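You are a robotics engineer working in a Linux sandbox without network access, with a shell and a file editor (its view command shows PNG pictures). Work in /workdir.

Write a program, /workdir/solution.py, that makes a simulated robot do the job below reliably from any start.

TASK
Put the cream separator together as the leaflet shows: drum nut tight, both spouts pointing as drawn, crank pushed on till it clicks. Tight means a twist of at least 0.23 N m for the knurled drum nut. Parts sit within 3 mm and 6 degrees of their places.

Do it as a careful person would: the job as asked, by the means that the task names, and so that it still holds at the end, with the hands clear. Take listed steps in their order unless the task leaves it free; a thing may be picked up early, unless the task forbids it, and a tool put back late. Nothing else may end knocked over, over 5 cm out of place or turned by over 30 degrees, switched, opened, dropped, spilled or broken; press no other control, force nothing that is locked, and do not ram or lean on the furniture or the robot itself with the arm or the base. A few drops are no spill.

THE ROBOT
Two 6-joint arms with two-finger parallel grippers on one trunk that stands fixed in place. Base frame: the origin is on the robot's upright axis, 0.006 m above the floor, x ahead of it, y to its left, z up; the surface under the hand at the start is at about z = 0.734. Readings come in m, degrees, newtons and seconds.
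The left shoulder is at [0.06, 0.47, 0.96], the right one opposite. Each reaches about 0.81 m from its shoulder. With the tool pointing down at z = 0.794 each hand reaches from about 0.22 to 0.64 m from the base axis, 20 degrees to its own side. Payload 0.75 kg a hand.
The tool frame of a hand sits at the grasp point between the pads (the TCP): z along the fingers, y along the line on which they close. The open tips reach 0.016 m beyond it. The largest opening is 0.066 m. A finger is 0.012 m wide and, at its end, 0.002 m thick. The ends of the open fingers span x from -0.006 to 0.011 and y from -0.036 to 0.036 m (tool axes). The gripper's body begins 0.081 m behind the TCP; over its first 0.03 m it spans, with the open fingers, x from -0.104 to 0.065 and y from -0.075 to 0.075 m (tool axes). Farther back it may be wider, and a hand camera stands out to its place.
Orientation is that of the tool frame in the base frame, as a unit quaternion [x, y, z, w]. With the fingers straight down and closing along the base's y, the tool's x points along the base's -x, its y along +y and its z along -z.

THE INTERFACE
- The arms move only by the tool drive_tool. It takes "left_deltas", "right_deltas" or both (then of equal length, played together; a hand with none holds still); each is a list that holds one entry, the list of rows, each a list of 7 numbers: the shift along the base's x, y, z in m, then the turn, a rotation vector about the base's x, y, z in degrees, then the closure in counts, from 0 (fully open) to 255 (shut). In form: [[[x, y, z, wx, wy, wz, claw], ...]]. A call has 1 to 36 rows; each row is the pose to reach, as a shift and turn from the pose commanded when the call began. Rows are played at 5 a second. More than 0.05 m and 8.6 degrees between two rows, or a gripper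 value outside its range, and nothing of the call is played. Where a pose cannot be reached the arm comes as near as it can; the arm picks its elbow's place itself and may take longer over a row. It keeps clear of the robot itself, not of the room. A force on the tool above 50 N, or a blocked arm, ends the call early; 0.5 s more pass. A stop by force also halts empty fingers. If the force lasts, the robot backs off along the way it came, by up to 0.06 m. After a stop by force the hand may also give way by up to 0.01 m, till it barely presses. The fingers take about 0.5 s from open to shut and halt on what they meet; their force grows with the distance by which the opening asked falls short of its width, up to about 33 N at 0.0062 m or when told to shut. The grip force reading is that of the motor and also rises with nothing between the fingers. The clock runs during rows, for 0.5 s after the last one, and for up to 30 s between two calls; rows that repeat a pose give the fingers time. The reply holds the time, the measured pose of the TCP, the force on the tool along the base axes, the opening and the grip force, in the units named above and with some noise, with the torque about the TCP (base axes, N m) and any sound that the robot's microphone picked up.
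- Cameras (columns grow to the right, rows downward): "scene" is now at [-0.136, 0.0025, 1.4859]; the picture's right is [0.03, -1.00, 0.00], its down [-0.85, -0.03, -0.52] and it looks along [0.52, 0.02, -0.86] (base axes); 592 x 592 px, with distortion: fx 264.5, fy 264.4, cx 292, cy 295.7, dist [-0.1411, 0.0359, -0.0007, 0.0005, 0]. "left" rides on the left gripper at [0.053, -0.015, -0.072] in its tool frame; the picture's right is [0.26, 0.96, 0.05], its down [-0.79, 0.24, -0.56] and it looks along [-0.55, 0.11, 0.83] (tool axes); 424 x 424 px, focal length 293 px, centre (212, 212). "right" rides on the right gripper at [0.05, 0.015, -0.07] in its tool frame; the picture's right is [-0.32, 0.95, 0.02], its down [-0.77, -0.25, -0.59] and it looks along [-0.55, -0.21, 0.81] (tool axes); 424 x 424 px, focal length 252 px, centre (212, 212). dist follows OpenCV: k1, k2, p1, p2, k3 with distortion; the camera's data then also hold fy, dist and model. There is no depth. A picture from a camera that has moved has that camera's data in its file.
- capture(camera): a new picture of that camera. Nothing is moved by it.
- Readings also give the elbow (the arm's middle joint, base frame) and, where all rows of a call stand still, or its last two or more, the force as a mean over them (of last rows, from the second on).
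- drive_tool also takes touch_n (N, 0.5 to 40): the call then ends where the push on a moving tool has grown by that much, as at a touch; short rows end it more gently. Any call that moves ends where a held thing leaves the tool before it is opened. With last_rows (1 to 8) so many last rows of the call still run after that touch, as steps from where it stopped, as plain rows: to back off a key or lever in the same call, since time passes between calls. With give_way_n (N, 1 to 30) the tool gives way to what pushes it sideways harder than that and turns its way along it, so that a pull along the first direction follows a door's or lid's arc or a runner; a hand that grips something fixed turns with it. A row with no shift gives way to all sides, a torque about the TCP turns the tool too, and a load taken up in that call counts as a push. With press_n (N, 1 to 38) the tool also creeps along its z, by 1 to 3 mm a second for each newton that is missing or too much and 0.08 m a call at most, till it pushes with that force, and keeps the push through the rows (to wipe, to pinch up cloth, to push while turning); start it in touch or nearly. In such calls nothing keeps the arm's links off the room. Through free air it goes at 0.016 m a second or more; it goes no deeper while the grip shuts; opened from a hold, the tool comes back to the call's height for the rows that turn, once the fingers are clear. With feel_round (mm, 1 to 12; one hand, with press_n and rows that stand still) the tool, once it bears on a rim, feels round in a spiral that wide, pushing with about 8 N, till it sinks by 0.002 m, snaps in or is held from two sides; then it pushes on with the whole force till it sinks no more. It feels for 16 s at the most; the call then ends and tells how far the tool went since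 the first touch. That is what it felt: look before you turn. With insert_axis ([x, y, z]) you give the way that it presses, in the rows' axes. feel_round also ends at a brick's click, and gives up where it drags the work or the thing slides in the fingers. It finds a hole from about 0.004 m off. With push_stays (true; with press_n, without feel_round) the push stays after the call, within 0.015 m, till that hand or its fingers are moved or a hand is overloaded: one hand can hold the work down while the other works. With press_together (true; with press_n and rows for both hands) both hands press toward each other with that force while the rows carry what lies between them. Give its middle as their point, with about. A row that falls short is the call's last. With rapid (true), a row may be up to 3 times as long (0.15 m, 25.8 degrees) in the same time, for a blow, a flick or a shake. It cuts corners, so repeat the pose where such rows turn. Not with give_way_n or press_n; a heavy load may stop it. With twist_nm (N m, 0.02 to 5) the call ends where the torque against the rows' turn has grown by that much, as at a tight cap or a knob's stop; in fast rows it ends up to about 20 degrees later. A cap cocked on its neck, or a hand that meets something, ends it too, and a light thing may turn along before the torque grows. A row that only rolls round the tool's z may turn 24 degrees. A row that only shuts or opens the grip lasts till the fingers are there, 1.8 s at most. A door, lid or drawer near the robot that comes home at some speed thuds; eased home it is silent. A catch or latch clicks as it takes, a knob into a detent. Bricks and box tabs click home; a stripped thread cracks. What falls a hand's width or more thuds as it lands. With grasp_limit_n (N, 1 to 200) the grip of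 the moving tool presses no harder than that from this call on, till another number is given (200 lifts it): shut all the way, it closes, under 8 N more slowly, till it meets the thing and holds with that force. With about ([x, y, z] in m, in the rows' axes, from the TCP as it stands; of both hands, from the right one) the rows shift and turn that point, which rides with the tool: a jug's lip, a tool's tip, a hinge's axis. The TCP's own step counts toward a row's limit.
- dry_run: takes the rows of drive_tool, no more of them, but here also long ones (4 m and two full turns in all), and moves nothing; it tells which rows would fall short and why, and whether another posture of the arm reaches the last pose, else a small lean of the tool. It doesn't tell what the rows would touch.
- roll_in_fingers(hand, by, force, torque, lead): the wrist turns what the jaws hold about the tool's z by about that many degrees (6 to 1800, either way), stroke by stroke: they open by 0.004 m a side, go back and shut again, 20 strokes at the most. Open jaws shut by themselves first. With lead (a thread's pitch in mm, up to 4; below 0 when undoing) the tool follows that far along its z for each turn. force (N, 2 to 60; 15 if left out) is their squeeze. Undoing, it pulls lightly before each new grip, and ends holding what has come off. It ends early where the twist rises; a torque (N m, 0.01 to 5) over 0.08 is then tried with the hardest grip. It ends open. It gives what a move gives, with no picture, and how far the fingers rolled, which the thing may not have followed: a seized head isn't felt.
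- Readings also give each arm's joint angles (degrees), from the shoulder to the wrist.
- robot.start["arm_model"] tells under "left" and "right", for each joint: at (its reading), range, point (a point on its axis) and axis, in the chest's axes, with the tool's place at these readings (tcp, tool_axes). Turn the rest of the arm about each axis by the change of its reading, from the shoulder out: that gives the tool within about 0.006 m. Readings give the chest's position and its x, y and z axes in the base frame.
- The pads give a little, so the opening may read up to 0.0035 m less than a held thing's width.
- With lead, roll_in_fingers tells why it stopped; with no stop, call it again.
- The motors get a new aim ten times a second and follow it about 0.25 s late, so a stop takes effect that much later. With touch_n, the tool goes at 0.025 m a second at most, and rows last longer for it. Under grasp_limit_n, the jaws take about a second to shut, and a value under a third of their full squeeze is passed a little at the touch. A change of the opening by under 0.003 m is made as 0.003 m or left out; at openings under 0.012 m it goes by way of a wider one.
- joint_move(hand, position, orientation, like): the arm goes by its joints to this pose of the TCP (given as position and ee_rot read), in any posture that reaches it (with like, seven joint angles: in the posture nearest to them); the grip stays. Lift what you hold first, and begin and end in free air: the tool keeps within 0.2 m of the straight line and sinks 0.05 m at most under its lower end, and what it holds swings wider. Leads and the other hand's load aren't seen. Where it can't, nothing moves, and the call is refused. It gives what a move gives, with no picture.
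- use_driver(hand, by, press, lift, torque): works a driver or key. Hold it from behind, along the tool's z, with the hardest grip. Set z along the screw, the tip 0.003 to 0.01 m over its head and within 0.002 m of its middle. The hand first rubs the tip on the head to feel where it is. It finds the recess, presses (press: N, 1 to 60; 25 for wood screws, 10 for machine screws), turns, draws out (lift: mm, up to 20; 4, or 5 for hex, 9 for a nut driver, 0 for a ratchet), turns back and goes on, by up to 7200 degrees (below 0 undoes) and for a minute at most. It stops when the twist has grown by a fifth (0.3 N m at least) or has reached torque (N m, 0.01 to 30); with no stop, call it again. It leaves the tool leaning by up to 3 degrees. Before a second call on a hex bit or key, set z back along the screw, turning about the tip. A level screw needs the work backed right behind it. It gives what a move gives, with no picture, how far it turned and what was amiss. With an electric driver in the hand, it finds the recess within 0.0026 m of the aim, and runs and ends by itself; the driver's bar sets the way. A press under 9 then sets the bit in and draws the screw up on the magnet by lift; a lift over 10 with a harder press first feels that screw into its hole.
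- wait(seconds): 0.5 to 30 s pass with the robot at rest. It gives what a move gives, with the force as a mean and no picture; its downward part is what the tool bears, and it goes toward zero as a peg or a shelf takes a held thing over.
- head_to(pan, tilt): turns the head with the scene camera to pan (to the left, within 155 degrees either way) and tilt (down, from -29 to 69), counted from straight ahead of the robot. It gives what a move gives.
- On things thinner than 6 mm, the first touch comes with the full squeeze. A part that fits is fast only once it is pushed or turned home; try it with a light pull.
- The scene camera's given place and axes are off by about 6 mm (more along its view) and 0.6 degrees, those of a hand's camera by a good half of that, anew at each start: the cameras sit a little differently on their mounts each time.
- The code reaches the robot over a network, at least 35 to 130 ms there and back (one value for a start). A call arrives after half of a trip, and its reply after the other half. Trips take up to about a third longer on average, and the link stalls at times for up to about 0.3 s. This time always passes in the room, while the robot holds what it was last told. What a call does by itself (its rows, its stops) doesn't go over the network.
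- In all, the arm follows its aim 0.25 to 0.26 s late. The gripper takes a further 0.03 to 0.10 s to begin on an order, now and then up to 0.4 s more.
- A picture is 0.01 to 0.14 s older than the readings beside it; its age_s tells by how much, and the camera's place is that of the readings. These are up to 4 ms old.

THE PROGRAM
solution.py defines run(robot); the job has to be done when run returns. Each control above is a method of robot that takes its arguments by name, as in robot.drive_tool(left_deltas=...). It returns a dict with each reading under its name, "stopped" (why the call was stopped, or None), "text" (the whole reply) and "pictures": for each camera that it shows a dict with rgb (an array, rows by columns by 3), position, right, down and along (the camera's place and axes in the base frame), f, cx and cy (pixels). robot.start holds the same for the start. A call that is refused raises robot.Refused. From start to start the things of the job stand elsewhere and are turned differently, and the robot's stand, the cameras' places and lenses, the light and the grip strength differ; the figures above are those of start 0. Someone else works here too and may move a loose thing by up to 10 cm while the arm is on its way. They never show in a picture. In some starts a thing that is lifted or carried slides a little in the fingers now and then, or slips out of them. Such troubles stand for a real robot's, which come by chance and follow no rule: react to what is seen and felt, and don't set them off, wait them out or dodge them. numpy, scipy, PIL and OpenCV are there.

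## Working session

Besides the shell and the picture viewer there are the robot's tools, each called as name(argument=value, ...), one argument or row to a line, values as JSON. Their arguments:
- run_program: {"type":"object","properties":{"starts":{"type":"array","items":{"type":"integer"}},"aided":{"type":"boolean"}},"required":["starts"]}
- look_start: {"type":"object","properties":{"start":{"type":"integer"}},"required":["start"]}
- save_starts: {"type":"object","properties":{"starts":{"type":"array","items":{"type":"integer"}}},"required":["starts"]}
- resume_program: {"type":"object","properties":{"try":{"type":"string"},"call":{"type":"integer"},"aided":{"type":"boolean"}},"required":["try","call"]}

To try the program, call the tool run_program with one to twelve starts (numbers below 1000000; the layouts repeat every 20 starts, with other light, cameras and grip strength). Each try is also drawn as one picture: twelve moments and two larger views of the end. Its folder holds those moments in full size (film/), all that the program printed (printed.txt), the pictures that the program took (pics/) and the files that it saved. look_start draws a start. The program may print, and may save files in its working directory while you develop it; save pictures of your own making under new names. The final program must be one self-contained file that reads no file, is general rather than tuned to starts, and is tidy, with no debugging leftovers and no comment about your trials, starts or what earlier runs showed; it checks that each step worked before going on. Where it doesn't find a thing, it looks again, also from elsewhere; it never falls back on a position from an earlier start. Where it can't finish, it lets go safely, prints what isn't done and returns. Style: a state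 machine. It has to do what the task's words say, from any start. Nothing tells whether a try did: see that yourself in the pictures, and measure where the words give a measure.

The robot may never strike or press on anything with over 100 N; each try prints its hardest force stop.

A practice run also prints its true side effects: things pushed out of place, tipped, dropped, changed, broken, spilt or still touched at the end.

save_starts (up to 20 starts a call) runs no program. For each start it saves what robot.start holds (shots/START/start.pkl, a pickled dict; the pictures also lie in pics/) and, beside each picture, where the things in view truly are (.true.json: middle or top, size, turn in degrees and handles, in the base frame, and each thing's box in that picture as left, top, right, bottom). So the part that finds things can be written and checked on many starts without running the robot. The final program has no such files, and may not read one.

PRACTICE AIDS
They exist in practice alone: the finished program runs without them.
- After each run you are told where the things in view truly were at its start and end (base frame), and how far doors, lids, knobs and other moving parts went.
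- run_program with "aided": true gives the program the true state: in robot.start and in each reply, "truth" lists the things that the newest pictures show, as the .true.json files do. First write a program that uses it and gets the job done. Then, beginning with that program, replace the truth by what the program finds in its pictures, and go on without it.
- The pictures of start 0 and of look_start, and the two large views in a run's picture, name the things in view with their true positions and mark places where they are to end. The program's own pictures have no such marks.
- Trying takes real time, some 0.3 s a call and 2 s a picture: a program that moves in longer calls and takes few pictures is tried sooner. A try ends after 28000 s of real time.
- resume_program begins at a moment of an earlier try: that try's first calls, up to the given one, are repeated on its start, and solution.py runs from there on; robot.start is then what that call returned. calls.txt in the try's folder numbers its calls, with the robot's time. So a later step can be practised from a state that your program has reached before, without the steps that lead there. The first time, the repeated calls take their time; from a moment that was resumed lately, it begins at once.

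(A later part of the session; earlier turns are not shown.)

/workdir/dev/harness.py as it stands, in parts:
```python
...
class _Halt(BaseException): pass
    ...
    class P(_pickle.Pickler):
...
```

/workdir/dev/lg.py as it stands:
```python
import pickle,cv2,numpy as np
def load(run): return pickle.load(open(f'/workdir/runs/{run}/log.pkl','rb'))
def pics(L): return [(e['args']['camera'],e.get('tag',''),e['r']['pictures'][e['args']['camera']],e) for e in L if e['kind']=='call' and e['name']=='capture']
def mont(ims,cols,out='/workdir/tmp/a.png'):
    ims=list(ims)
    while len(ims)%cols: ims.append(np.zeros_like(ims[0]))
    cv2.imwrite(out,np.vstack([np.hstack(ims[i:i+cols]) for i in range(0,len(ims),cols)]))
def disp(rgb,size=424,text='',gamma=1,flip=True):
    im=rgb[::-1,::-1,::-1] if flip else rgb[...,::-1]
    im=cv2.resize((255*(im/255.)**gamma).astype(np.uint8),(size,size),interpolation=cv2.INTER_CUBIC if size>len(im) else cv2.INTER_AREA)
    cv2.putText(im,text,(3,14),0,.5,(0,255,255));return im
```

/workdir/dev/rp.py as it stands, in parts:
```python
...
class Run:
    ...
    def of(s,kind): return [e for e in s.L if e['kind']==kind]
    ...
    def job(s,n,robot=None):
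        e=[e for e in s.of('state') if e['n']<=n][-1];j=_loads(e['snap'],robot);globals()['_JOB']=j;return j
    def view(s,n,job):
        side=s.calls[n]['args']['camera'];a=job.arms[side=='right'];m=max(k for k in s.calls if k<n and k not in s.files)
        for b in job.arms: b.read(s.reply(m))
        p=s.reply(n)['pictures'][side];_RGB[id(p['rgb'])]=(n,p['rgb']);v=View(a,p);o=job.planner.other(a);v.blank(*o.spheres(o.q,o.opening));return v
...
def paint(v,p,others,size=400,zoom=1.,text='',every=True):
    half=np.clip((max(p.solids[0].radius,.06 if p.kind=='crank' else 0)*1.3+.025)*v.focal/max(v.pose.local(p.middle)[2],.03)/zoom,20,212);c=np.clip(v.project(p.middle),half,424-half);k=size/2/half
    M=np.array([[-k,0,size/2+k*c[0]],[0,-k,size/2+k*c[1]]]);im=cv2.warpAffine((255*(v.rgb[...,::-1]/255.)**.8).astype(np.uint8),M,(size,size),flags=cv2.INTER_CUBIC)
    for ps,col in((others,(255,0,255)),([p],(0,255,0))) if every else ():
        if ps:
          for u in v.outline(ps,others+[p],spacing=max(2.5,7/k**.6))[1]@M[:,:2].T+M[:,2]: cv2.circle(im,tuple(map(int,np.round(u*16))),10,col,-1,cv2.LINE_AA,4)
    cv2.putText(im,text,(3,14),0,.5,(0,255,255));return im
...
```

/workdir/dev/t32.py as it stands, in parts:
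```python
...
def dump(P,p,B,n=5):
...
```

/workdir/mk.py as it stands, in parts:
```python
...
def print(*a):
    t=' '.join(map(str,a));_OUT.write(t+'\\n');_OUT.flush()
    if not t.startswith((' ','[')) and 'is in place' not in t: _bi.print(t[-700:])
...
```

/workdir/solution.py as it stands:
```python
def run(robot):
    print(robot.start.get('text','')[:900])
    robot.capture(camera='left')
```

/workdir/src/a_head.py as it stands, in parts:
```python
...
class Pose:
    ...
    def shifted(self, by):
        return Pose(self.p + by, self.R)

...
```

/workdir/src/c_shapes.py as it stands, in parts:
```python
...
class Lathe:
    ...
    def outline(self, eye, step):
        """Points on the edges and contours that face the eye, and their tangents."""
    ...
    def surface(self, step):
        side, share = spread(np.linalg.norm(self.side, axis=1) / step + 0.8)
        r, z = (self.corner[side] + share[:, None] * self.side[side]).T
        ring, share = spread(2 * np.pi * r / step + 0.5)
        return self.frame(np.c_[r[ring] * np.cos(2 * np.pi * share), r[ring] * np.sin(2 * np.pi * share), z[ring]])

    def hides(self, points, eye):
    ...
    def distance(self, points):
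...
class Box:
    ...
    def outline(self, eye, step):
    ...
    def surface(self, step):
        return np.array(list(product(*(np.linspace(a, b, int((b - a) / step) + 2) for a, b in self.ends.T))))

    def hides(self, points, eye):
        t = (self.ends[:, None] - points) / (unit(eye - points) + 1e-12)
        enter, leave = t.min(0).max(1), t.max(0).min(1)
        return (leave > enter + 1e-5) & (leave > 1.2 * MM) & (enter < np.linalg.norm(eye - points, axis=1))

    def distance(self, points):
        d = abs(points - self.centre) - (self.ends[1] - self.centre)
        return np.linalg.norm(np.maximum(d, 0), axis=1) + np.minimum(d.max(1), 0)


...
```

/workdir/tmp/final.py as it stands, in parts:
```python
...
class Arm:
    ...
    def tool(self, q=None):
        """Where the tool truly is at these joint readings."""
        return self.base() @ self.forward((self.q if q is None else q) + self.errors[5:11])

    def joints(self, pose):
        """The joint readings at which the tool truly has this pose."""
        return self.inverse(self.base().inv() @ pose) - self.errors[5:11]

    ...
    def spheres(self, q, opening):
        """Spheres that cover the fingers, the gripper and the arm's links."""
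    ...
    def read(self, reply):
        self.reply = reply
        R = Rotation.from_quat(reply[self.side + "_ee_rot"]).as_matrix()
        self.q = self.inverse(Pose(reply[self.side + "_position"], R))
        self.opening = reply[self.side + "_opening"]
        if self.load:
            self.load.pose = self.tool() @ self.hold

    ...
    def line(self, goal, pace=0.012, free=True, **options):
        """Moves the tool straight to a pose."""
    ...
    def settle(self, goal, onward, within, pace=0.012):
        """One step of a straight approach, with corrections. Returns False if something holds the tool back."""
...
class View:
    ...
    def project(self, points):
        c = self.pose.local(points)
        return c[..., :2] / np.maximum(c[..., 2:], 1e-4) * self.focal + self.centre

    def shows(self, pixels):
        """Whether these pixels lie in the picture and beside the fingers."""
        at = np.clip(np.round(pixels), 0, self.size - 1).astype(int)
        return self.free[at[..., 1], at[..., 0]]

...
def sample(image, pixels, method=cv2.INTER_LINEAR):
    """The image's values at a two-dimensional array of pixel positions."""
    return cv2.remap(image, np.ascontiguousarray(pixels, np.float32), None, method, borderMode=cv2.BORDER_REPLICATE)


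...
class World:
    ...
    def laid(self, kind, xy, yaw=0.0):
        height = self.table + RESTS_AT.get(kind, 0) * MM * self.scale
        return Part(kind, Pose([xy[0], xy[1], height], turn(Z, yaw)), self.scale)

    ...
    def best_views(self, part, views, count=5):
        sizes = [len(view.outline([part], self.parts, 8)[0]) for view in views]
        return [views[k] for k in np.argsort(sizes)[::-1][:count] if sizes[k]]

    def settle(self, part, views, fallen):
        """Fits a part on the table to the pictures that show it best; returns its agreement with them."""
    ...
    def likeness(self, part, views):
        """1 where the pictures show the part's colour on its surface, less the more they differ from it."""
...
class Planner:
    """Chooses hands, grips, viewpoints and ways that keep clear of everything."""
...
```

```bash
cd /workdir && cat > tmp/x.py <<'E'
def _patch(job):
    a=job.arms[0];d=a.aim-a.q;a.read(job.robot.start);a.aim=a.q+d
    old=Planner.route
    def route(self,arm,goal):
        r=old(self,arm,goal);r[0]=arm.joints(arm.tool(r[0]).shifted([.004,.018,0]));c=self.world.one('cover')
        _bi.print(min((c.distance(C)-rad).min() for A,B in zip([arm.q,*r],r) for q in np.linspace(A,B,60) for C,rad in [arm.spheres(q,arm.opening)]))
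        return r
    Planner.route=route
E
./mk.py -r 050_start311 86 -u 'state in ("grasp","search")' -x tmp/x.py
```

```text
choose 0 205.8
```

resume_program(
  try="049_start311",
  call=86,
)

```text
start 311: the program ran to its end; ended at 217 s after 2 calls; force stops 0; side effects: none; picture: runs/054_start311/film.png
truly, at the start (base frame, m): rubber sealing ring middle [0.458, -0.129, 0.76], turned 72.0 degrees; disc carrier middle [0.316, -0.08, 0.779], turned -137.0 degrees; cone disc middle [0.289, 0.544, 0.779], turned 151.0 degrees; cone disc middle [0.293, 0.457, 0.779], turned 18.0 degrees; cone disc middle [0.296, 0.37, 0.779], turned -35.0 degrees; cone disc middle [0.299, 0.283, 0.779], turned -19.0 degrees; cone disc middle [0.377, 0.547, 0.779], turned -163.0 degrees; cone disc middle [0.38, 0.46, 0.779], turned 70.0 degrees; cone disc middle [0.383, 0.373, 0.779], turned 12.0 degrees; cone disc middle [0.386, 0.286, 0.779], turned 20.0 degrees; brass top disc middle [0.488, 0.667, 0.76], turned 132.0 degrees; drum cover middle [0.376, 0.142, 0.784], turned 94.0 degrees; white milk spout middle [0.571, 0.281, 0.78], turned 95.0 degrees; yellow cream spout middle [0.608, -0.038, 0.774], turned 75.0 degrees; float chamber middle [0.577, 0.466, 0.767], turned -27.0 degrees; red float middle [0.343, -0.001, 0.758], turned 120.0 degrees
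truly, at the end (base frame, m): rubber sealing ring middle [0.458, -0.129, 0.76], turned 72.0 degrees; disc carrier middle [0.316, -0.08, 0.779], turned -137.0 degrees; cone disc middle [0.289, 0.544, 0.779], turned 151.0 degrees; cone disc middle [0.293, 0.457, 0.779], turned 18.0 degrees; cone disc middle [0.296, 0.37, 0.779], turned -35.0 degrees; cone disc middle [0.299, 0.283, 0.779], turned -19.0 degrees; cone disc middle [0.38, 0.46, 0.779], turned 70.0 degrees; cone disc middle [0.386, 0.286, 0.779], turned 20.0 degrees; brass top disc middle [0.488, 0.667, 0.76], turned 132.0 degrees; drum cover middle [0.376, 0.142, 0.784], turned 94.0 degrees; white milk spout middle [0.571, 0.281, 0.78], turned 95.0 degrees; yellow cream spout middle [0.608, -0.038, 0.774], turned 75.0 degrees; float chamber middle [0.577, 0.466, 0.767], turned -27.0 degrees; red float middle [0.343, -0.001, 0.758], turned 120.0 degrees; milk tank middle [0.665, -0.34, 0.791], turned -148.0 degrees; white tap plug middle [0.309, 0.163, 0.755], turned -179.0 degrees
0.016684646365090632
wall 10 cpu 3 calls 88
```

```bash
cd /workdir && cat > tmp/x.py <<'E'
def _patch(job):
    a=job.arms[0];d=a.aim-a.q;a.read(job.robot.start);a.aim=a.q+d
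    old=Planner.route
    def route(self,arm,goal):
        r=old(self,arm,goal);r[0]=arm.joints(arm.tool(goal).shifted(Z*.12));c=self.world.one('cover')
        _bi.print(min((c.distance(C)-rad).min() for A,B in zip([arm.q,*r],r) for q in np.linspace(A,B,60) for C,rad in [arm.spheres(q,arm.opening)]))
        return r
    Planner.route=route
E
./mk.py -r 050_start311 86 -u 'state in ("grasp","search")' -x tmp/x.py
```

```text
choose 0 205.8
```

resume_program(
  try="049_start311",
  call=86,
)

```text
start 311: the program ran to its end; ended at 217 s after 2 calls; force stops 0; side effects: none; picture: runs/055_start311/film.png
truly, at the start (base frame, m): rubber sealing ring middle [0.458, -0.129, 0.76], turned 72.0 degrees; disc carrier middle [0.316, -0.08, 0.779], turned -137.0 degrees; cone disc middle [0.289, 0.544, 0.779], turned 151.0 degrees; cone disc middle [0.293, 0.457, 0.779], turned 18.0 degrees; cone disc middle [0.296, 0.37, 0.779], turned -35.0 degrees; cone disc middle [0.299, 0.283, 0.779], turned -19.0 degrees; cone disc middle [0.377, 0.547, 0.779], turned -163.0 degrees; cone disc middle [0.38, 0.46, 0.779], turned 70.0 degrees; cone disc middle [0.383, 0.373, 0.779], turned 12.0 degrees; cone disc middle [0.386, 0.286, 0.779], turned 20.0 degrees; brass top disc middle [0.488, 0.667, 0.76], turned 132.0 degrees; drum cover middle [0.376, 0.142, 0.784], turned 94.0 degrees; white milk spout middle [0.571, 0.281, 0.78], turned 95.0 degrees; yellow cream spout middle [0.608, -0.038, 0.774], turned 75.0 degrees; float chamber middle [0.577, 0.466, 0.767], turned -27.0 degrees; red float middle [0.343, -0.001, 0.758], turned 120.0 degrees
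truly, at the end (base frame, m): rubber sealing ring middle [0.458, -0.129, 0.76], turned 72.0 degrees; disc carrier middle [0.316, -0.08, 0.779], turned -137.0 degrees; cone disc middle [0.289, 0.544, 0.779], turned 151.0 degrees; cone disc middle [0.293, 0.457, 0.779], turned 18.0 degrees; cone disc middle [0.296, 0.37, 0.779], turned -35.0 degrees; cone disc middle [0.299, 0.283, 0.779], turned -19.0 degrees; cone disc middle [0.38, 0.46, 0.779], turned 70.0 degrees; cone disc middle [0.386, 0.286, 0.779], turned 20.0 degrees; brass top disc middle [0.488, 0.667, 0.76], turned 132.0 degrees; drum cover middle [0.376, 0.142, 0.784], turned 94.0 degrees; white milk spout middle [0.571, 0.281, 0.78], turned 95.0 degrees; yellow cream spout middle [0.608, -0.038, 0.774], turned 75.0 degrees; float chamber middle [0.577, 0.466, 0.767], turned -27.0 degrees; red float middle [0.281, 0.038, 0.758], turned 120.0 degrees; milk tank middle [0.665, -0.34, 0.791], turned -148.0 degrees; white tap plug middle [0.309, 0.163, 0.755], turned -179.0 degrees
0.021991679273159134
wall 9 cpu 3 calls 88
```

```bash
cd /workdir && ./fin.py >/dev/null; tail -25 runs/050_start315/out.txt | cut -c1-200; cat dev/why.py; grep -h -A1 "CHOOSE 16" runs/04[57]_start*/out.txt | grep plan | cut -c1-120
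```

```text
   find float 37 36 28 [0.363, 0.388]
   find float 37 36 28 [0.363, 0.388]
   find plug 56 33 20 [0.404, -0.012]
   find crank 73 16 16 [0.454, -0.126]
   find stand 69 32 18 [0.404, -0.032]
   find float 37 36 28 [0.363, 0.388]
   find float 37 36 28 [0.363, 0.388]
[831] CHOOSE 16 float  cpu 118
[831] SEARCH 16 float  cpu 118
   find tank 79 4 [0.546, -0.373]
   find float 43 39 37 [0.365, 0.388]
   find float 43 39 37 [0.365, 0.388]
   find plug 53 39 28 [0.404, -0.012]
   find crank 73 23 13 [0.454, -0.126]
   find stand 69 41 21 [0.404, -0.032]
   find float 43 39 37 [0.365, 0.388]
   find plug 56 44 28 [0.404, -0.012]
[861] CHOOSE 16 float  cpu 132
   no plan
Giving up: no hand can bring the float to its place.
[861] GIVE_UP 16 float  cpu 138
[861] FINISH 16 float  cpu 138
[863] REPORT 16 float  cpu 138
Not done: 1 x float, 1 x tank, 1 x plug, 1 x crank
wall 2085 cpu 138 calls 863
from rp import *
def why(P,part,end,rise=.045,out=Z):
    w=P.world
    for arm in w.arms:
        for cost,hold,alike in holds(part.kind,w.scale):
            c=Counter();best=99
            for k in range(len(hold.p)):
                tool=end@hold[k];q=np.array([arm.joints(t) for t in(tool,backed(tool),tool.shifted(out*rise))])
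                if arm.strain(q).max()==np.inf:
                    bad=((q<arm.LIMITS[0])|(q>arm.LIMITS[1])).any(0)
                    if not bad[2]: c['q%d'%(bad.argmax()+1)]+=1
                    continue
                worst=(1,'')
                for i in range(3):
                    ce,r=arm.spheres(q[i],gape(part,hold[k]))
                    g=ce[:,2]-w.table-r;worst=min(worst,(g.min(),'table'))
                    for o in P.standing(part)+[part.at(end)]+w.room:
                        g=o.distance(ce)-r;worst=min(worst,(g.min(),'%s/r%.0f'%(o.kind,r[g.argmin()]*1e3)))
                if worst[0]>0:
                    empty,loaded=arm.imagined(WIDEST),arm.imagined(girth(part,hold[k]),part,hold[k].inv())
                    ok=P.climb(empty,q[1]) and P.climb(loaded,q[2]);c['ok' if ok else 'shut']+=1
                    if ok: best=min(best,arm.strain(q).max()+P.crowding(arm,q,gape(part,hold[k]),P.standing(part)+[part.at(end)]))
                else: c[worst[1]]+=1
            if c: print('  ',arm.side,'%.0f'%(angle(hold[0].axis,-Z)*np.sign(-hold[0].R[2,0]+1e-6)),dict(c.most_common(5)),'%.1f'%best if best<99 else '')
def near(P,arm,q):
    ce,r=arm.spheres(q,arm.opening)
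    if arm.load:
        pts=arm.load.at(arm.tool(q)@arm.hold).surface(.02);ce=np.vstack([ce,pts]);r=np.r_[r,np.full(len(pts),.003)]
    L=[((o.distance(ce)-r).min(),o.kind,(o.distance(ce)-r).argmin()) for o in P.standing()+P.world.room]+[((ce[:,2]-r-P.world.table).min(),'table',0),(P.apart(arm,ce,r)-.02,'other',0)]
    g,k,i=min(L);return '%s %.0f r%.0f'%(k,g*1e3,r[i]*1e3)
if __name__=='__main__':
    R=Run(sys.argv[1]);j=R.job(int(sys.argv[2]));kind=STEPS[j.done];p=[p for p in j.world.parts if p.kind==kind and p.place!='machine'][0]
    print(sys.argv[1],kind,p.pose.p*1e3,'body',j.world.one('body').pose.p*1e3);why(j.planner,p,p.pose)
    if len(sys.argv)>3: g=j.seats(kind)[0];print(' goal');why(j.planner,p,g.pose,g.rise,g.out)
   plan 1.45 right lean 42 q [ 71. -17.  42. -46.  75. 110.] [ 42. -57.  70.  -2.  33.  -5.]
   plan 4.97 left lean 49 q [-16. -11.  35. -58.  74. 110.] [-29. -68.  92. -52.  30.  65.]
   plan 2.53 left lean -30 q [-53. -48. 105. -61.  27. -69.] [-32. -53.  58. -29.  77. -99.]
   plan 0.16 left lean 25 q [-63. -38.  78.  22.  29. -38.] [-39. -55.  59.   4.  62.  -6.]
   plan 1.16 left lean 35 q [  -2.  -41.   91.   59.   29. -104.] [-46. -45.  47.   0.  51.  -4.]
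   plan 0.06 left lean 25 q [ 20. -31.  65.  -3.  32.  -1.] [-35. -59.  62.  -7.  62.   9.]
   plan 0.07 left lean 15 q [ 16. -47.  96. -13.  28.  26.] [-32. -53.  57.  -2.  73.  -2.]
   plan 0.88 left lean 35 q [ -17.  -44.   94.   62.   32. -104.] [-42. -52.  59.  -7.  50.  14.]
   plan 2.52 right lean 49 q [ 40. -44. 106. -48.  66. 155.] [ 45. -44.  49.  -5.  36.   6.]
   plan 3.09 right lean 55 q [ 31. -13.  44.  71.  31. -91.] [ 49. -43.  50.  -1.  30.   1.]
   plan 2.53 left lean 49 q [-71. -13.  37.  33.  19. -43.] [-56. -49.  56.  46.  57. -72.]
   plan 1.16 left lean 35 q [-50. -51.  54.  21.  54. -37.] [-45. -53.  57.   3.  48.  -6.]
   plan 1.07 left lean 35 q [ -77.  -22.   52.   39.   70. -118.] [-45. -49.  55.   7.  48.  -9.]
   plan 1.51 left lean 42 q [ -13.  -37.   83.   69.   32. -106.] [-44. -48.  52.   0.  44.  -1.]
   plan 2.33 left lean 42 q [-43. -48.  53.  -6.  43.   9.] [-44. -48.  52.   0.  44.  -1.]
   plan 1.23 left lean 35 q [-63. -14.  34.  36.  65. -87.] [-54. -51.  59.  32.  68. -69.]
   plan 0.09 left lean 0 q [-47. -49.  96.   1.  43.  11.] [-27. -58.  61.   1.  86.  14.]
   plan 2.31 left lean -45 q [-61. -38.  92.  85.  31.  55.] [ -35.  -48.   56.  -37.   49. -125.]
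   plan 1.32 left lean 35 q [-44. -50.  54.  -3.  48.   2.] [-44. -48.  50.  -2.  51.   2.]
   plan 0.35 left lean 25 q [ 10. -47. 100.  42.  29. -89.] [-40. -48.  52.  -2.  62.  -1.]
   plan 1.41 right lean 42 q [ 68. -37.  87. -64.  42. 121.] [ 39. -49.  56.   4.  38.  -6.]
   plan 1.25 left lean -30 q [-38. -45.  99. -59.  29. -76.] [ -33.  -48.   54.  -27.   68. -119.]
```

```bash
cd /workdir && cat src/d_view* && cat dev/gen.py
```

```text
# ---------------------------------------------------------------- pictures

class View:
    """A picture of a hand camera, with the means to match outlines against it."""

    def __init__(self, arm, picture):
        self.arm, self.opening = arm, arm.opening
        self.rgb, self.focal = picture["rgb"], picture["f"]
        self.centre = np.array([picture["cx"], picture["cy"]]) - 0.5
        self.size = np.array(self.rgb.shape[1::-1])
        self.q = arm.inverse(camera_pose(picture) @ arm.mount.inv())
        self.nudge, self.anchor, self.doubt = np.zeros(6), np.zeros(6), ROUGH_CAMERA
        self.locate()
        self.tones = cv2.GaussianBlur(np.sqrt(self.rgb.astype(np.float32) / 255 + 0.02), (0, 0), 0.6)
        self.free = self.beside_fingers()

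    def beside_fingers(self):
        """A mask of the pixels that this hand's fingers do not cover."""
        mask = np.zeros(self.rgb.shape[:2], np.uint8)
        mask[3:-3, 3:-3] = 1
        corners = np.array([[(x, y, z + 1) for x in (x0 - 1, x1 + 1) for y in (y0 - 1.2, y1 + 1.2)]
                            for z, x0, x1, y0, y1 in FINGER]) * MM + Y * self.opening / 2
        for side in (1, -1):
            c = self.arm.eye().local(corners * [1, side, 1])
            pixels = np.round(c[..., :2] / np.maximum(c[..., 2:], 3 * MM) * self.focal + self.centre).astype(np.int32)
            for pair in zip(pixels, pixels[1:]):
                cv2.fillConvexPoly(mask, cv2.convexHull(np.vstack(pair)), 0)
        return mask > 0

    def blank(self, centres, radii):
        """Takes what these spheres cover out of the mask."""
        mask = self.free.astype(np.uint8)
        for pixel, depth, radius in zip(self.project(centres), self.pose.local(centres)[:, 2], radii):
            if depth > radius:
                size = int((radius + 2 * MM) * self.focal / depth) + 1
                cv2.circle(mask, np.round(pixel).astype(int).tolist(), size, 0, -1)
        self.free = mask > 0

    def locate(self):
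        pose = self.arm.tool(self.q) @ self.arm.eye()
        self.pose = pose.turned(spin(self.nudge[3:])).shifted(self.nudge[:3])

    def frozen(self):
        """A copy whose camera stays where it is during fits."""
        view = copy(self)
        view.anchor, view.doubt = self.nudge, doubt(0, 0)
        return view

    def project(self, points):
        c = self.pose.local(points)
        return c[..., :2] / np.maximum(c[..., 2:], 1e-4) * self.focal + self.centre

    def shows(self, pixels):
        """Whether these pixels lie in the picture and beside the fingers."""
        at = np.clip(np.round(pixels), 0, self.size - 1).astype(int)
        return self.free[at[..., 1], at[..., 0]]

    def outline(self, parts, others=(), spacing=4.0):
        """Visible outline samples of the parts: points, pixels, normals in the picture, and which part."""
        eye = self.pose.p
        pieces = [(np.zeros((0, 3)), np.zeros((0, 3)), np.zeros(0, int))]
        for k, part in enumerate(parts):
            c = self.pose.local(part.pose(part.solids[0].centre))
            if (abs(c[:2]) < c[2] * self.size / 2 / self.focal + 0.2).all():
                points, tangents = part.outline(eye, max(np.linalg.norm(c), 0.08) * spacing / self.focal)
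                pieces.append((points, tangents, np.full(len(points), k)))
        points, tangents, owner = (np.concatenate(column) for column in zip(*pieces))
        keep = np.flatnonzero(self.shows(self.project(points)))
        for part in {*parts, *others}:
            keep = keep[~part.hides(points[keep], eye)]
        pixels = self.project(points[keep])
        along = unit(self.project(points[keep] + 1e-4 * tangents[keep]) - pixels)
        return points[keep], pixels, along[:, ::-1] * [1, -1], owner[keep]

    def edges(self, pixels, normals, reach):
        """The way along each normal to the best edge within reach pixels, and that edge's weight."""
        steps = np.arange(-2 * reach - 2, 2 * reach + 3) / 2
        lines = pixels[:, None] + steps[:, None] * normals[:, None]
        aside = (normals[:, ::-1] * [1.5, -1.5])[:, None]
        tones = sum(sample(self.tones, lines + k * aside, cv2.INTER_CUBIC) for k in (-1, 0, 1)) / 3
        slope, steps = np.linalg.norm(tones[:, 2:] - tones[:, :-2], axis=2), steps[2:-2]
        a, b, c = slope[:, :-2], slope[:, 1:-1], slope[:, 2:]
        merit = np.where((b >= a) & (b > c) & self.shows(lines[:, 2:-2]), b / (b + 0.03), 0)
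        merit = merit * np.exp(-0.5 * (steps / (0.6 * reach)) ** 2)
        best = np.arange(len(pixels)), merit.argmax(1)
        a, b, c = a[best], b[best], c[best]
        offset = steps[best[1]] + np.clip(0.25 * (a - c) / np.minimum(a - 2 * b + c, -1e-9), -0.5, 0.5)
        return offset, np.where(merit[best] > 0, np.clip((b - 0.008) / 0.03, 0, 1), 0)

    @cached_property
    def field(self):
        """The direction of the edges at each pixel, as a vector of twice its angle."""
        tones = cv2.GaussianBlur(self.tones, (0, 0), 0.6)
        gx, gy = cv2.Sobel(tones, cv2.CV_32F, 1, 0) / 8, cv2.Sobel(tones, cv2.CV_32F, 0, 1) / 8
        field = np.dstack([(gx * gx - gy * gy).sum(2), 2 * (gx * gy).sum(2)])
        return field * (self.free / (np.linalg.norm(field, axis=2) + 0.012 ** 2))[..., None]

    @lru_cache(16)
    def grain(self, blur):
        return cv2.GaussianBlur(self.field, (0, 0), blur)

    def votes(self, part, places, others):
        """For a round part shifted to each of the places: its outline's agreement, and the share of it in sight."""
        middle = places + part.pose(part.solids[0].centre * part.scale)
        sight = self.pose.p - middle
        seen = np.flatnonzero((np.linalg.norm(sight, axis=1) < 0.6)
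                              & (abs(self.project(middle) - self.centre) < self.size / 2).all(1))
        for other in others:
            seen = seen[~other.hides(middle[seen], self.pose.p)]
        dips = np.round(np.degrees(np.arcsin(unit(sight[seen])[:, 2])) / 10) * 10
        field = np.dstack([self.grain(2.0) * self.free[..., None], self.free]).astype(np.float32)
        result = np.zeros((len(places), 2))
        for dip in np.unique(dips):
            group = seen[dips == dip]
            eye = part.pose.p + 0.45 * turn(Y, -dip) @ X
            points, tangents = part.outline(eye, 4 * MM)
            keep = np.flatnonzero(~part.hides(points, eye))
            keep = keep[np.linspace(0, len(keep) - 1, 40).astype(int)]
            toward = unit(sight[group] * [1, 1, 0])
            basis = self.pose.R.T @ np.stack([toward, np.cross(Z, toward), np.tile(Z, (len(group), 1))], axis=2)
            basis = basis.transpose(1, 0, 2).astype(np.float32)
            c = basis @ (points[keep] - part.pose.p).T.astype(np.float32)
            c += self.pose.local(places[group] + part.pose.p).T[..., None].astype(np.float32)
            t = basis @ tangents[keep].T.astype(np.float32)
            u, v = c[:2] / np.maximum(c[2], 0.01)
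            du, dv = t[0] - u * t[2], t[1] - v * t[2]
            found = sample(field, np.dstack([u * self.focal + float(self.centre[0]),
                                             v * self.focal + float(self.centre[1])]))
            along = (found[..., 0] * (dv * dv - du * du) - found[..., 1] * 2 * du * dv) / (du * du + dv * dv + 1e-9)
            result[group] = np.c_[along.mean(1), found[..., 2].mean(1)]
        return result

    def pull(self, points, normals):
        """How far each sample moves along its normal, in pixels, per metre that its point moves."""
        c = self.pose.local(points)
        return np.c_[normals, -(normals * c[:, :2]).sum(1) / c[:, 2]] * (self.focal / c[:, 2:]) @ self.pose.R.T


def sample(image, pixels, method=cv2.INTER_LINEAR):
    """The image's values at a two-dimensional array of pixel positions."""
    return cv2.remap(image, np.ascontiguousarray(pixels, np.float32), None, method, borderMode=cv2.BORDER_REPLICATE)


def doubled(normals):
    x, y = normals[..., 0], normals[..., 1]
    return np.stack([x * x - y * y, 2 * x * y], axis=-1)


class Overview:
    """A picture of the head's camera: coarse, but it shows the whole table."""

    def __init__(self, picture):
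        self.rgb, self.pose = picture["rgb"].astype(np.float32), camera_pose(picture)
        self.focal = np.array([picture["f"], picture.get("fy", picture["f"])])
        self.centre = np.array([picture["cx"], picture["cy"]])
        self.distortion = picture.get("dist", [0] * 5)

    def colours(self, points):
        c = self.pose.local(points)
        flat = c[..., :2] / c[..., 2:]
        square = (flat ** 2).sum(-1, keepdims=True)
        stretch = 1 + square * (self.distortion[0] + square * self.distortion[1])
        return sample(self.rgb, flat * stretch * self.focal + self.centre)

    def body(self, table):
        """The place of the largest red thing."""
        x, y = np.mgrid[0.25:0.8:0.004, -0.5:0.5:0.004]
        red, green, _ = np.moveaxis(self.colours(np.dstack([x, y, np.full(x.shape, table + 0.05)])), 2, 0)
        redness = cv2.GaussianBlur(np.clip(((red - green) / (red + green + 10) - 0.15) / 0.2, 0, 1), (0, 0), 10)
        return np.array([x.flat[redness.argmax()], y.flat[redness.argmax()]])

    def rectangle(self, corners, maps, places, likeness):
        """Of the linear maps and places of a rectangle, those with the most likeness just inside its edges
        and the least just outside."""
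        ends = np.roll(corners, -1, axis=0)
        edges = np.linspace(corners, ends, 14)[1:-1]
        outward = unit(np.roll(ends - corners, 1, axis=0))
        rings = np.vstack([edges + outward * out * MM for out in (-14, -5, 5, 14)]).reshape(-1, 3)
        signs = np.repeat([1, -1], len(rings) // 2)
        scores = np.array([likeness(self.colours(places[:, None] + rings @ M.T)) @ signs for M in maps])
        k, place = np.unravel_index(scores.argmax(), scores.shape)
        return maps[k], places[place]

    def table(self, body):
        """The pose of the table to whose middle the body is bolted."""
        def hue(colours):
            return np.log(colours + 10) @ np.float32([[1, 0, 0], [-1, -1, 0.25], [0, 1, 0]])

        (near, right, _), (far, left, _) = SHAPES["table"][0].ends
        grid = np.moveaxis(np.mgrid[near:far:30j, right:left:30j, 0:1], 0, -1)[:, :, 0]
        usual = np.median(hue(self.colours(body(grid))), axis=(0, 1))
        R, place = self.rectangle(np.array([(near, right, 0), (far, right, 0), (far, left, 0), (near, left, 0)]),
                                  [body.R @ turn(Z, yaw) for yaw in np.arange(-8, 8, 0.5)],
                                  body(list(product(*[np.arange(-0.08, 0.08, 0.004)] * 2, [0]))),
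                                  lambda colours: -np.minimum(np.linalg.norm(hue(colours) - usual, axis=-1), 0.35))
        return Pose(place, R)

    def leaflet(self, table):
        """The leaflet on the table: a sheet that is brighter than what is round it."""
        (_, right, bottom), (_, left, top) = SHAPES["leaflet"][0].ends
        M, place = self.rectangle(np.array([(0, right, bottom), (0, right, top), (0, left, top), (0, left, bottom)]),
                                  [table.R @ turn(Z, yaw) @ turn(Y, 30) * scale
                                   for yaw, scale in product(range(-10, 11, 2), np.arange(0.88, 1.2, 0.03))],
                                  table(list(product(np.arange(0.05, 0.42, 0.008), np.arange(-0.5, 0.5, 0.008), [0]))),
                                  lambda colours: np.log(colours[..., 0] + 20))
        scale = np.linalg.norm(M[0])
        return Part("leaflet", Pose(place, M / scale), scale)


DRAWING = (0, -131, 41)  # on the leaflet, in mm: the middle of the machine as drawn from above


def read_drawing(view, leaflet):
    """Each spout's bearing on the body in the leaflet's view from above; None if that is unclear."""
    right, up = np.meshgrid(np.arange(-90, 90, 0.6), np.arange(-90, 90, 0.6))
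    points = leaflet.point(np.dstack([0 * up, -right, up]) + DRAWING)
    pixels = view.project(points)
    tones = cv2.GaussianBlur(2 * np.log(sample(view.tones, pixels)), (0, 0), 0.7)
    slope = np.dstack(np.gradient(cv2.GaussianBlur(tones[..., 1], (0, 0), 1.5))[::-1])
    slope *= (view.shows(pixels) / (np.linalg.norm(slope, axis=2) + 0.03))[..., None]
    offsets = np.dstack(np.meshgrid(np.arange(-62, 63.0), np.arange(-62, 63.0)))
    circles = []
    for radius in range(26, 58):
        rim = np.maximum(0, 1 - abs(np.linalg.norm(offsets, axis=2, keepdims=True) - radius))
        kernel = unit(offsets) * rim / (2 * np.pi * radius)
        score = sum(cv2.filter2D(slope[..., k], -1, kernel[..., k]) for k in (0, 1))
        circles.append((score.max(), radius, *np.unravel_index(score.argmax(), score.shape)))
    merit, radius, row, column = max(circles)
    degrees = np.arange(360.0)
    spokes = np.c_[np.cos(np.radians(degrees)), np.sin(np.radians(degrees))]
    band = [column, row] + radius * np.linspace(1.08, 1.24, 6)[:, None, None] * spokes
    if merit < 0.45 or sample(view.shows(pixels).astype(np.float32), band).min() < 1:
        return None
    shade = sample(tones, band)
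    shade = np.median(shade, axis=1, keepdims=True) - shade
    apart = abs(wrap(degrees[:, None] - degrees))
    stubs = []  # of the crank, the yellow spout and the white one
    for signal in (shade[..., 0], shade[..., 2] - shade[..., 0], shade[..., 0]):
        signal = signal * np.all([abs(wrap(degrees - at)) > 12 for at, _ in stubs], axis=0)
        strength = (signal @ (apart < 7) / 13).min(0)  # unlike the caption, a stub reaches right up to the circle
        weight = np.maximum(signal.min(0), 0) * (apart[strength.argmax()] < 11) + 1e-9
        stubs.append((strength.argmax() + wrap(degrees - strength.argmax()) @ weight / weight.sum(), strength.max()))
    note(kind="drawing", merit=merit, radius=radius, stubs=np.round(stubs, 2).tolist())
    (crank, dark), (cream, yellow), (milk, pale) = stubs
    if dark < 0.4 or yellow < 0.12 or pale < 0.08:
        return None
    return wrap(np.array([milk, cream]) - crank - 90)
"""random layouts from the recorded ones: gen.py first last"""
from t27 import *
NS=sorted(int(f[2:-4]) for f in glob.glob('w/*.pkl'))
def make(seed):
    rng=np.random.default_rng(seed);n=rng.choice(NS);j=layout(n);w=j.world;b=w.one('body')
    if not w.one('plug'): w.parts.append(w.laid('plug',w.one('stand').pose.p))
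    groups=[['ring','cross'],['carrier'],['top disc'],['cover'],['nut'],['float'],['stand','plug'],['crank']]
    pool=[(g[0],x.one('body').pose.local(x.one(g[0]).pose.p)) for x in (layout(m).world for m in NS) for g in groups]
    placed=[p for p in w.parts if p.kind not in sum(groups,[])]
    for g in groups:
        ps=[w.one(k) for k in g]
        while True:
            k,xy=pool[rng.integers(len(pool))]
            if k!=g[0] and rng.random()>(.04 if g[0] not in('ring','crank') else 0): continue
            at=b.pose(xy)+rng.normal(size=3)*.02;d=(at-ps[0].pose.p)*[1,1,0];new=[p.at(p.pose.shifted(d).turned(turn(Z,rng.uniform(-30,30)*(p.kind=='crank')))) for p in ps];pts=np.vstack([p.surface(.006) for p in new])
            if min(np.linalg.norm((a.shoulder-at)[:2]) for a in w.arms)<.735 and at[0]>.25 and w.bench.distance(pts*[1,1,0]+Z*w.table).max()<.002 and all(o.distance(pts*[1,1,0]+Z*(w.table+h)).min()>.008 for o in placed+w.room for h in(.005,.03,.055,.09)): break
        for p,q in zip(ps,new): p.pose=q.pose
        placed+=ps
    return n,j
if __name__=='__main__':
  for seed in range(int(sys.argv[1]),int(sys.argv[2])):
    n,j=make(seed);t0=time.process_time();out=simulate(j);print(seed,'(%d) %.0fs'%(n,time.process_time()-t0),', '.join(out),flush=True)
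```

```bash
cd /workdir && grep -n "find float\|SEARCH\|track float" runs/050_start315/out.txt | cut -c1-150; cd dev; cat > t58.py <<'E'
from rp import *
R=Run('050:315');j=R.job(62);w=j.world
f=w.laid('float',(.547,.421));ims=[]
for n in sorted(R.files)[1:]:
    if 62<n<740: continue
    v=R.view(n,j);k=len(v.outline([f],w.parts,5)[0])
    if k>10:
        p=f.at(f.pose);m=w.settle(p,[v],False)
        pts=p.surface(.006);pts=pts[v.shows(v.project(pts))&~p.hides(pts,v.pose.p)];t=2*np.log(sample(v.tones,v.project(pts)[None])[0])
        print(n,k,'%.2f %.2f'%(m,w.likeness(p,[v])),np.round(np.median(t@[[1,0],[-1,-1],[0,1]],0),2).tolist(),p.pose.p*1e3,np.median(sample(v.rgb,v.project(pts)[None])[0],0));ims.append(paint(v,p,w.parts,300,.6,str(n),False))
cv2.imwrite('/workdir/tmp/a.png',np.hstack(ims[:6]))
E
python t58.py
```

```text
7:   find float 50 31 23 [0.403, -0.032]
13:   find float 47 31 26 [0.405, -0.032]
18:   find float 27 19 [0.551, 0.419]
19:   find float 27 [0.551, 0.419]
25:[62] SEARCH 0 ring  cpu 38
31:   find float 30 28 16 [0.367, 0.296]
37:   find float 30 28 16 [0.367, 0.296]
41:   find float 28 4 4 [0.552, 0.419]
42:   find float 28 4 4 [0.552, 0.419]
625:[770] SEARCH 16 float  cpu 93
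627:   find float 36 28 26 [0.359, 0.388]
628:   find float 36 28 26 [0.359, 0.388]
632:   find float 36 28 26 [0.359, 0.388]
634:   find float 36 28 26 [0.359, 0.388]
636:[801] SEARCH 16 float  cpu 106
638:   find float 37 36 28 [0.363, 0.388]
639:   find float 37 36 28 [0.363, 0.388]
643:   find float 37 36 28 [0.363, 0.388]
644:   find float 37 36 28 [0.363, 0.388]
646:[831] SEARCH 16 float  cpu 118
648:   find float 43 39 37 [0.365, 0.388]
649:   find float 43 39 37 [0.365, 0.388]
653:   find float 43 39 37 [0.365, 0.388]
6 45 0.23 0.36 [1.0, 0.09] [551.9 417.8 747.9] [214.  82.  81.]
8 60 0.27 0.46 [0.95, 0.08] [546.5 422.1 747.9] [196.  85.  86.]
10 49 0.23 0.35 [1.12, 0.06] [551.2 419.4 747.9] [185.  72.  73.]
30 43 0.28 0.56 [0.93, 0.06] [545.9 420.  747.9] [239.  95.  95.]
39 27 0.20 0.44 [0.9, 0.1] [551.8 421.7 747.9] [169.  72.  72.]
41 30 0.19 0.34 [0.96, 0.12] [550.7 420.6 747.9] [172.  74.  73.]
43 32 0.17 0.34 [0.95, 0.12] [552.2 422.2 747.9] [160.  68.  67.]
45 30 0.15 0.29 [0.98, 0.12] [552.  420.7 747.9] [169.5  71.   68.5]
47 32 0.18 0.31 [0.99, 0.11] [552.2 420.9 747.9] [168.  71.  69.]
49 30 0.19 0.36 [0.98, 0.1] [551.6 421.6 747.9] [147.  63.  63.]
55 30 0.16 0.25 [1.0, 0.12] [552.2 421.1 747.9] [187.  76.  73.]
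744 32 0.05 0.19 [0.26, -0.57] [552.3 420.6 747.9] [217.5 158.5  83. ]
758 30 -0.00 0.00 [0.26, -1.21] [546.4 421.3 747.9] [179. 137.  37.]
770 30 0.00 0.00 [0.26, -1.21] [548.8 419.9 747.9] [176. 135.  36.]
778 28 0.17 0.31 [0.81, 0.17] [553.7 425.1 747.9] [176.  85.  89.]
791 41 0.23 0.38 [1.03, 0.08] [553.5 418.7 747.9] [214.  81.  80.]
793 35 0.16 0.33 [0.9, 0.15] [550.4 419.6 747.9] [138.  69.  75.]
795 29 0.28 0.60 [1.08, 0.01] [548.3 421.8 747.9] [254.  83.  83.]
797 18 0.22 0.42 [0.95, 0.09] [551.5 417.5 747.9] [145.  69.  78.]
799 22 0.39 0.76 [0.51, 0.13] [546.5 419.6 747.9] [98. 65. 75.]
809 28 0.17 0.37 [0.85, 0.15] [554.  423.4 747.9] [174.   82.5  85. ]
821 43 0.22 0.32 [1.05, 0.09] [552.8 419.2 747.9] [218.   80.5  79. ]
823 38 0.18 0.30 [0.96, 0.13] [551.  419.1 747.9] [157.   75.5  79.5]
825 26 0.29 0.63 [1.04, 0.01] [547.9 421.6 747.9] [253.  86.  87.]
827 17 0.15 0.43 [0.33, 0.17] [547.  423.1 747.9] [92.  79.  89.5]
829 23 0.39 0.73 [0.55, 0.14] [547.2 419.4 747.9] [96.  66.  73.5]
839 28 0.15 0.33 [0.92, 0.14] [553.7 424.6 747.9] [179.  78.  78.]
853 39 0.25 0.40 [0.79, 0.15] [550.7 418.9 747.9] [148.   72.   78.5]
855 26 0.26 0.58 [1.11, 0.0] [548.9 421.8 747.9] [240.  75.  75.]
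857 19 0.02 0.06 [0.09, 0.17] [546.2 423.  747.9] [ 94.  89. 109.]
859 26 0.05 0.09 [0.12, 0.17] [543.9 421.9 747.9] [109.  88.  93.]
```

View /workdir/tmp/a.png

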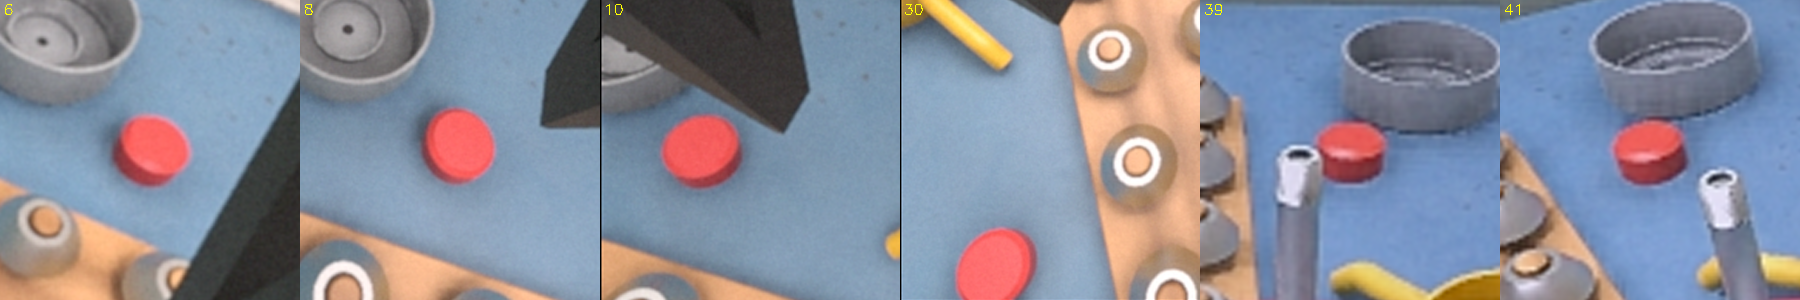

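```bash
cd /workdir/dev && cat > t59.py <<'E'
from rp import *
seen={};out={}
for d in sorted(glob.glob('/workdir/runs/0[3-5]*_start*/log.pkl'))[::-1]:
    name=d.split('/')[-2];s=name.split('start')[1]
    if s in seen: continue
    try:
        R=Run(name);n=[e['n'] for e in R.of('state') if e['state']=='read_leaflet'][0];j=R.job(n);w=j.world
        vs=[R.view(k,j) for k in sorted(R.files)[1:27]]
    except Exception as e: continue
    seen[s]=1;rec={}
    if s=='315': w.parts.append(w.laid('float',(.551,.420)))
    for p in w.parts:
      for side in('left','right'):
        points,tones=p.surface(.006),[]
        for v in w.best_views(p,[v for v in vs if v.arm.side==side],3):
            q=points[v.shows(v.project(points))]
            for o in w.parts: q=q[~o.hides(q,v.pose.p)]
            if len(q): tones+=list(2*np.log(sample(v.tones,v.project(q)[None])[0]))
        if len(tones)>30: rec.setdefault((p.kind,side),np.median(np.array(tones)@[[1,0],[-1,-1],[0,1]],axis=0))
    out[s]=rec
pickle.dump(out,open('/workdir/tmp/hues.pkl','wb'));print(len(out))
E
time python t59.py; cat > t60.py <<'E'
import pickle,numpy as np,cv2
H=pickle.load(open('/workdir/tmp/hues.pkl','rb'))
col={'ring':(0,0,255),'carrier':(255,0,0),'top disc':(0,140,160),'cover':(80,80,80),'milk spout':(200,200,0),'cream spout':(0,220,255),'chamber':(0,160,0),'float':(255,0,255),'body':(0,0,120),'nut':(0,100,255),'plug':(150,0,100),'crank':(0,0,0),'stand':(0,255,0),'peg':(150,200,150),'disc':(180,180,180),'tank':(255,150,150)}
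ims=[]
for wb in(0,1):
    im=np.full((800,800,3),255,np.uint8);P=lambda h:(int(300+h[0]*330),int(250-h[1]*330))
    for g in np.arange(-1.5,1.6,.5): cv2.line(im,P((g,-2)),P((g,2)),(200,)*3 if g else 0);cv2.line(im,P((-2,g)),P((2,g)),(200,)*3 if g else 0)
    for s,rec in H.items():
        for (k,side),h in rec.items():
            if k in col and ('milk spout',side) in rec: cv2.circle(im,P(h-wb*rec['milk spout',side]),2,col[k],-1)
    for i,k in enumerate(col): cv2.putText(im,k,(5,500+18*i),0,.55,col[k],2)
    ims.append(im)
cv2.imwrite('/workdir/tmp/a.png',np.hstack(ims))
E
python t60.py
```

```text
34
real	0m53.448s
user	0m49.855s
sys	0m1.085s
```

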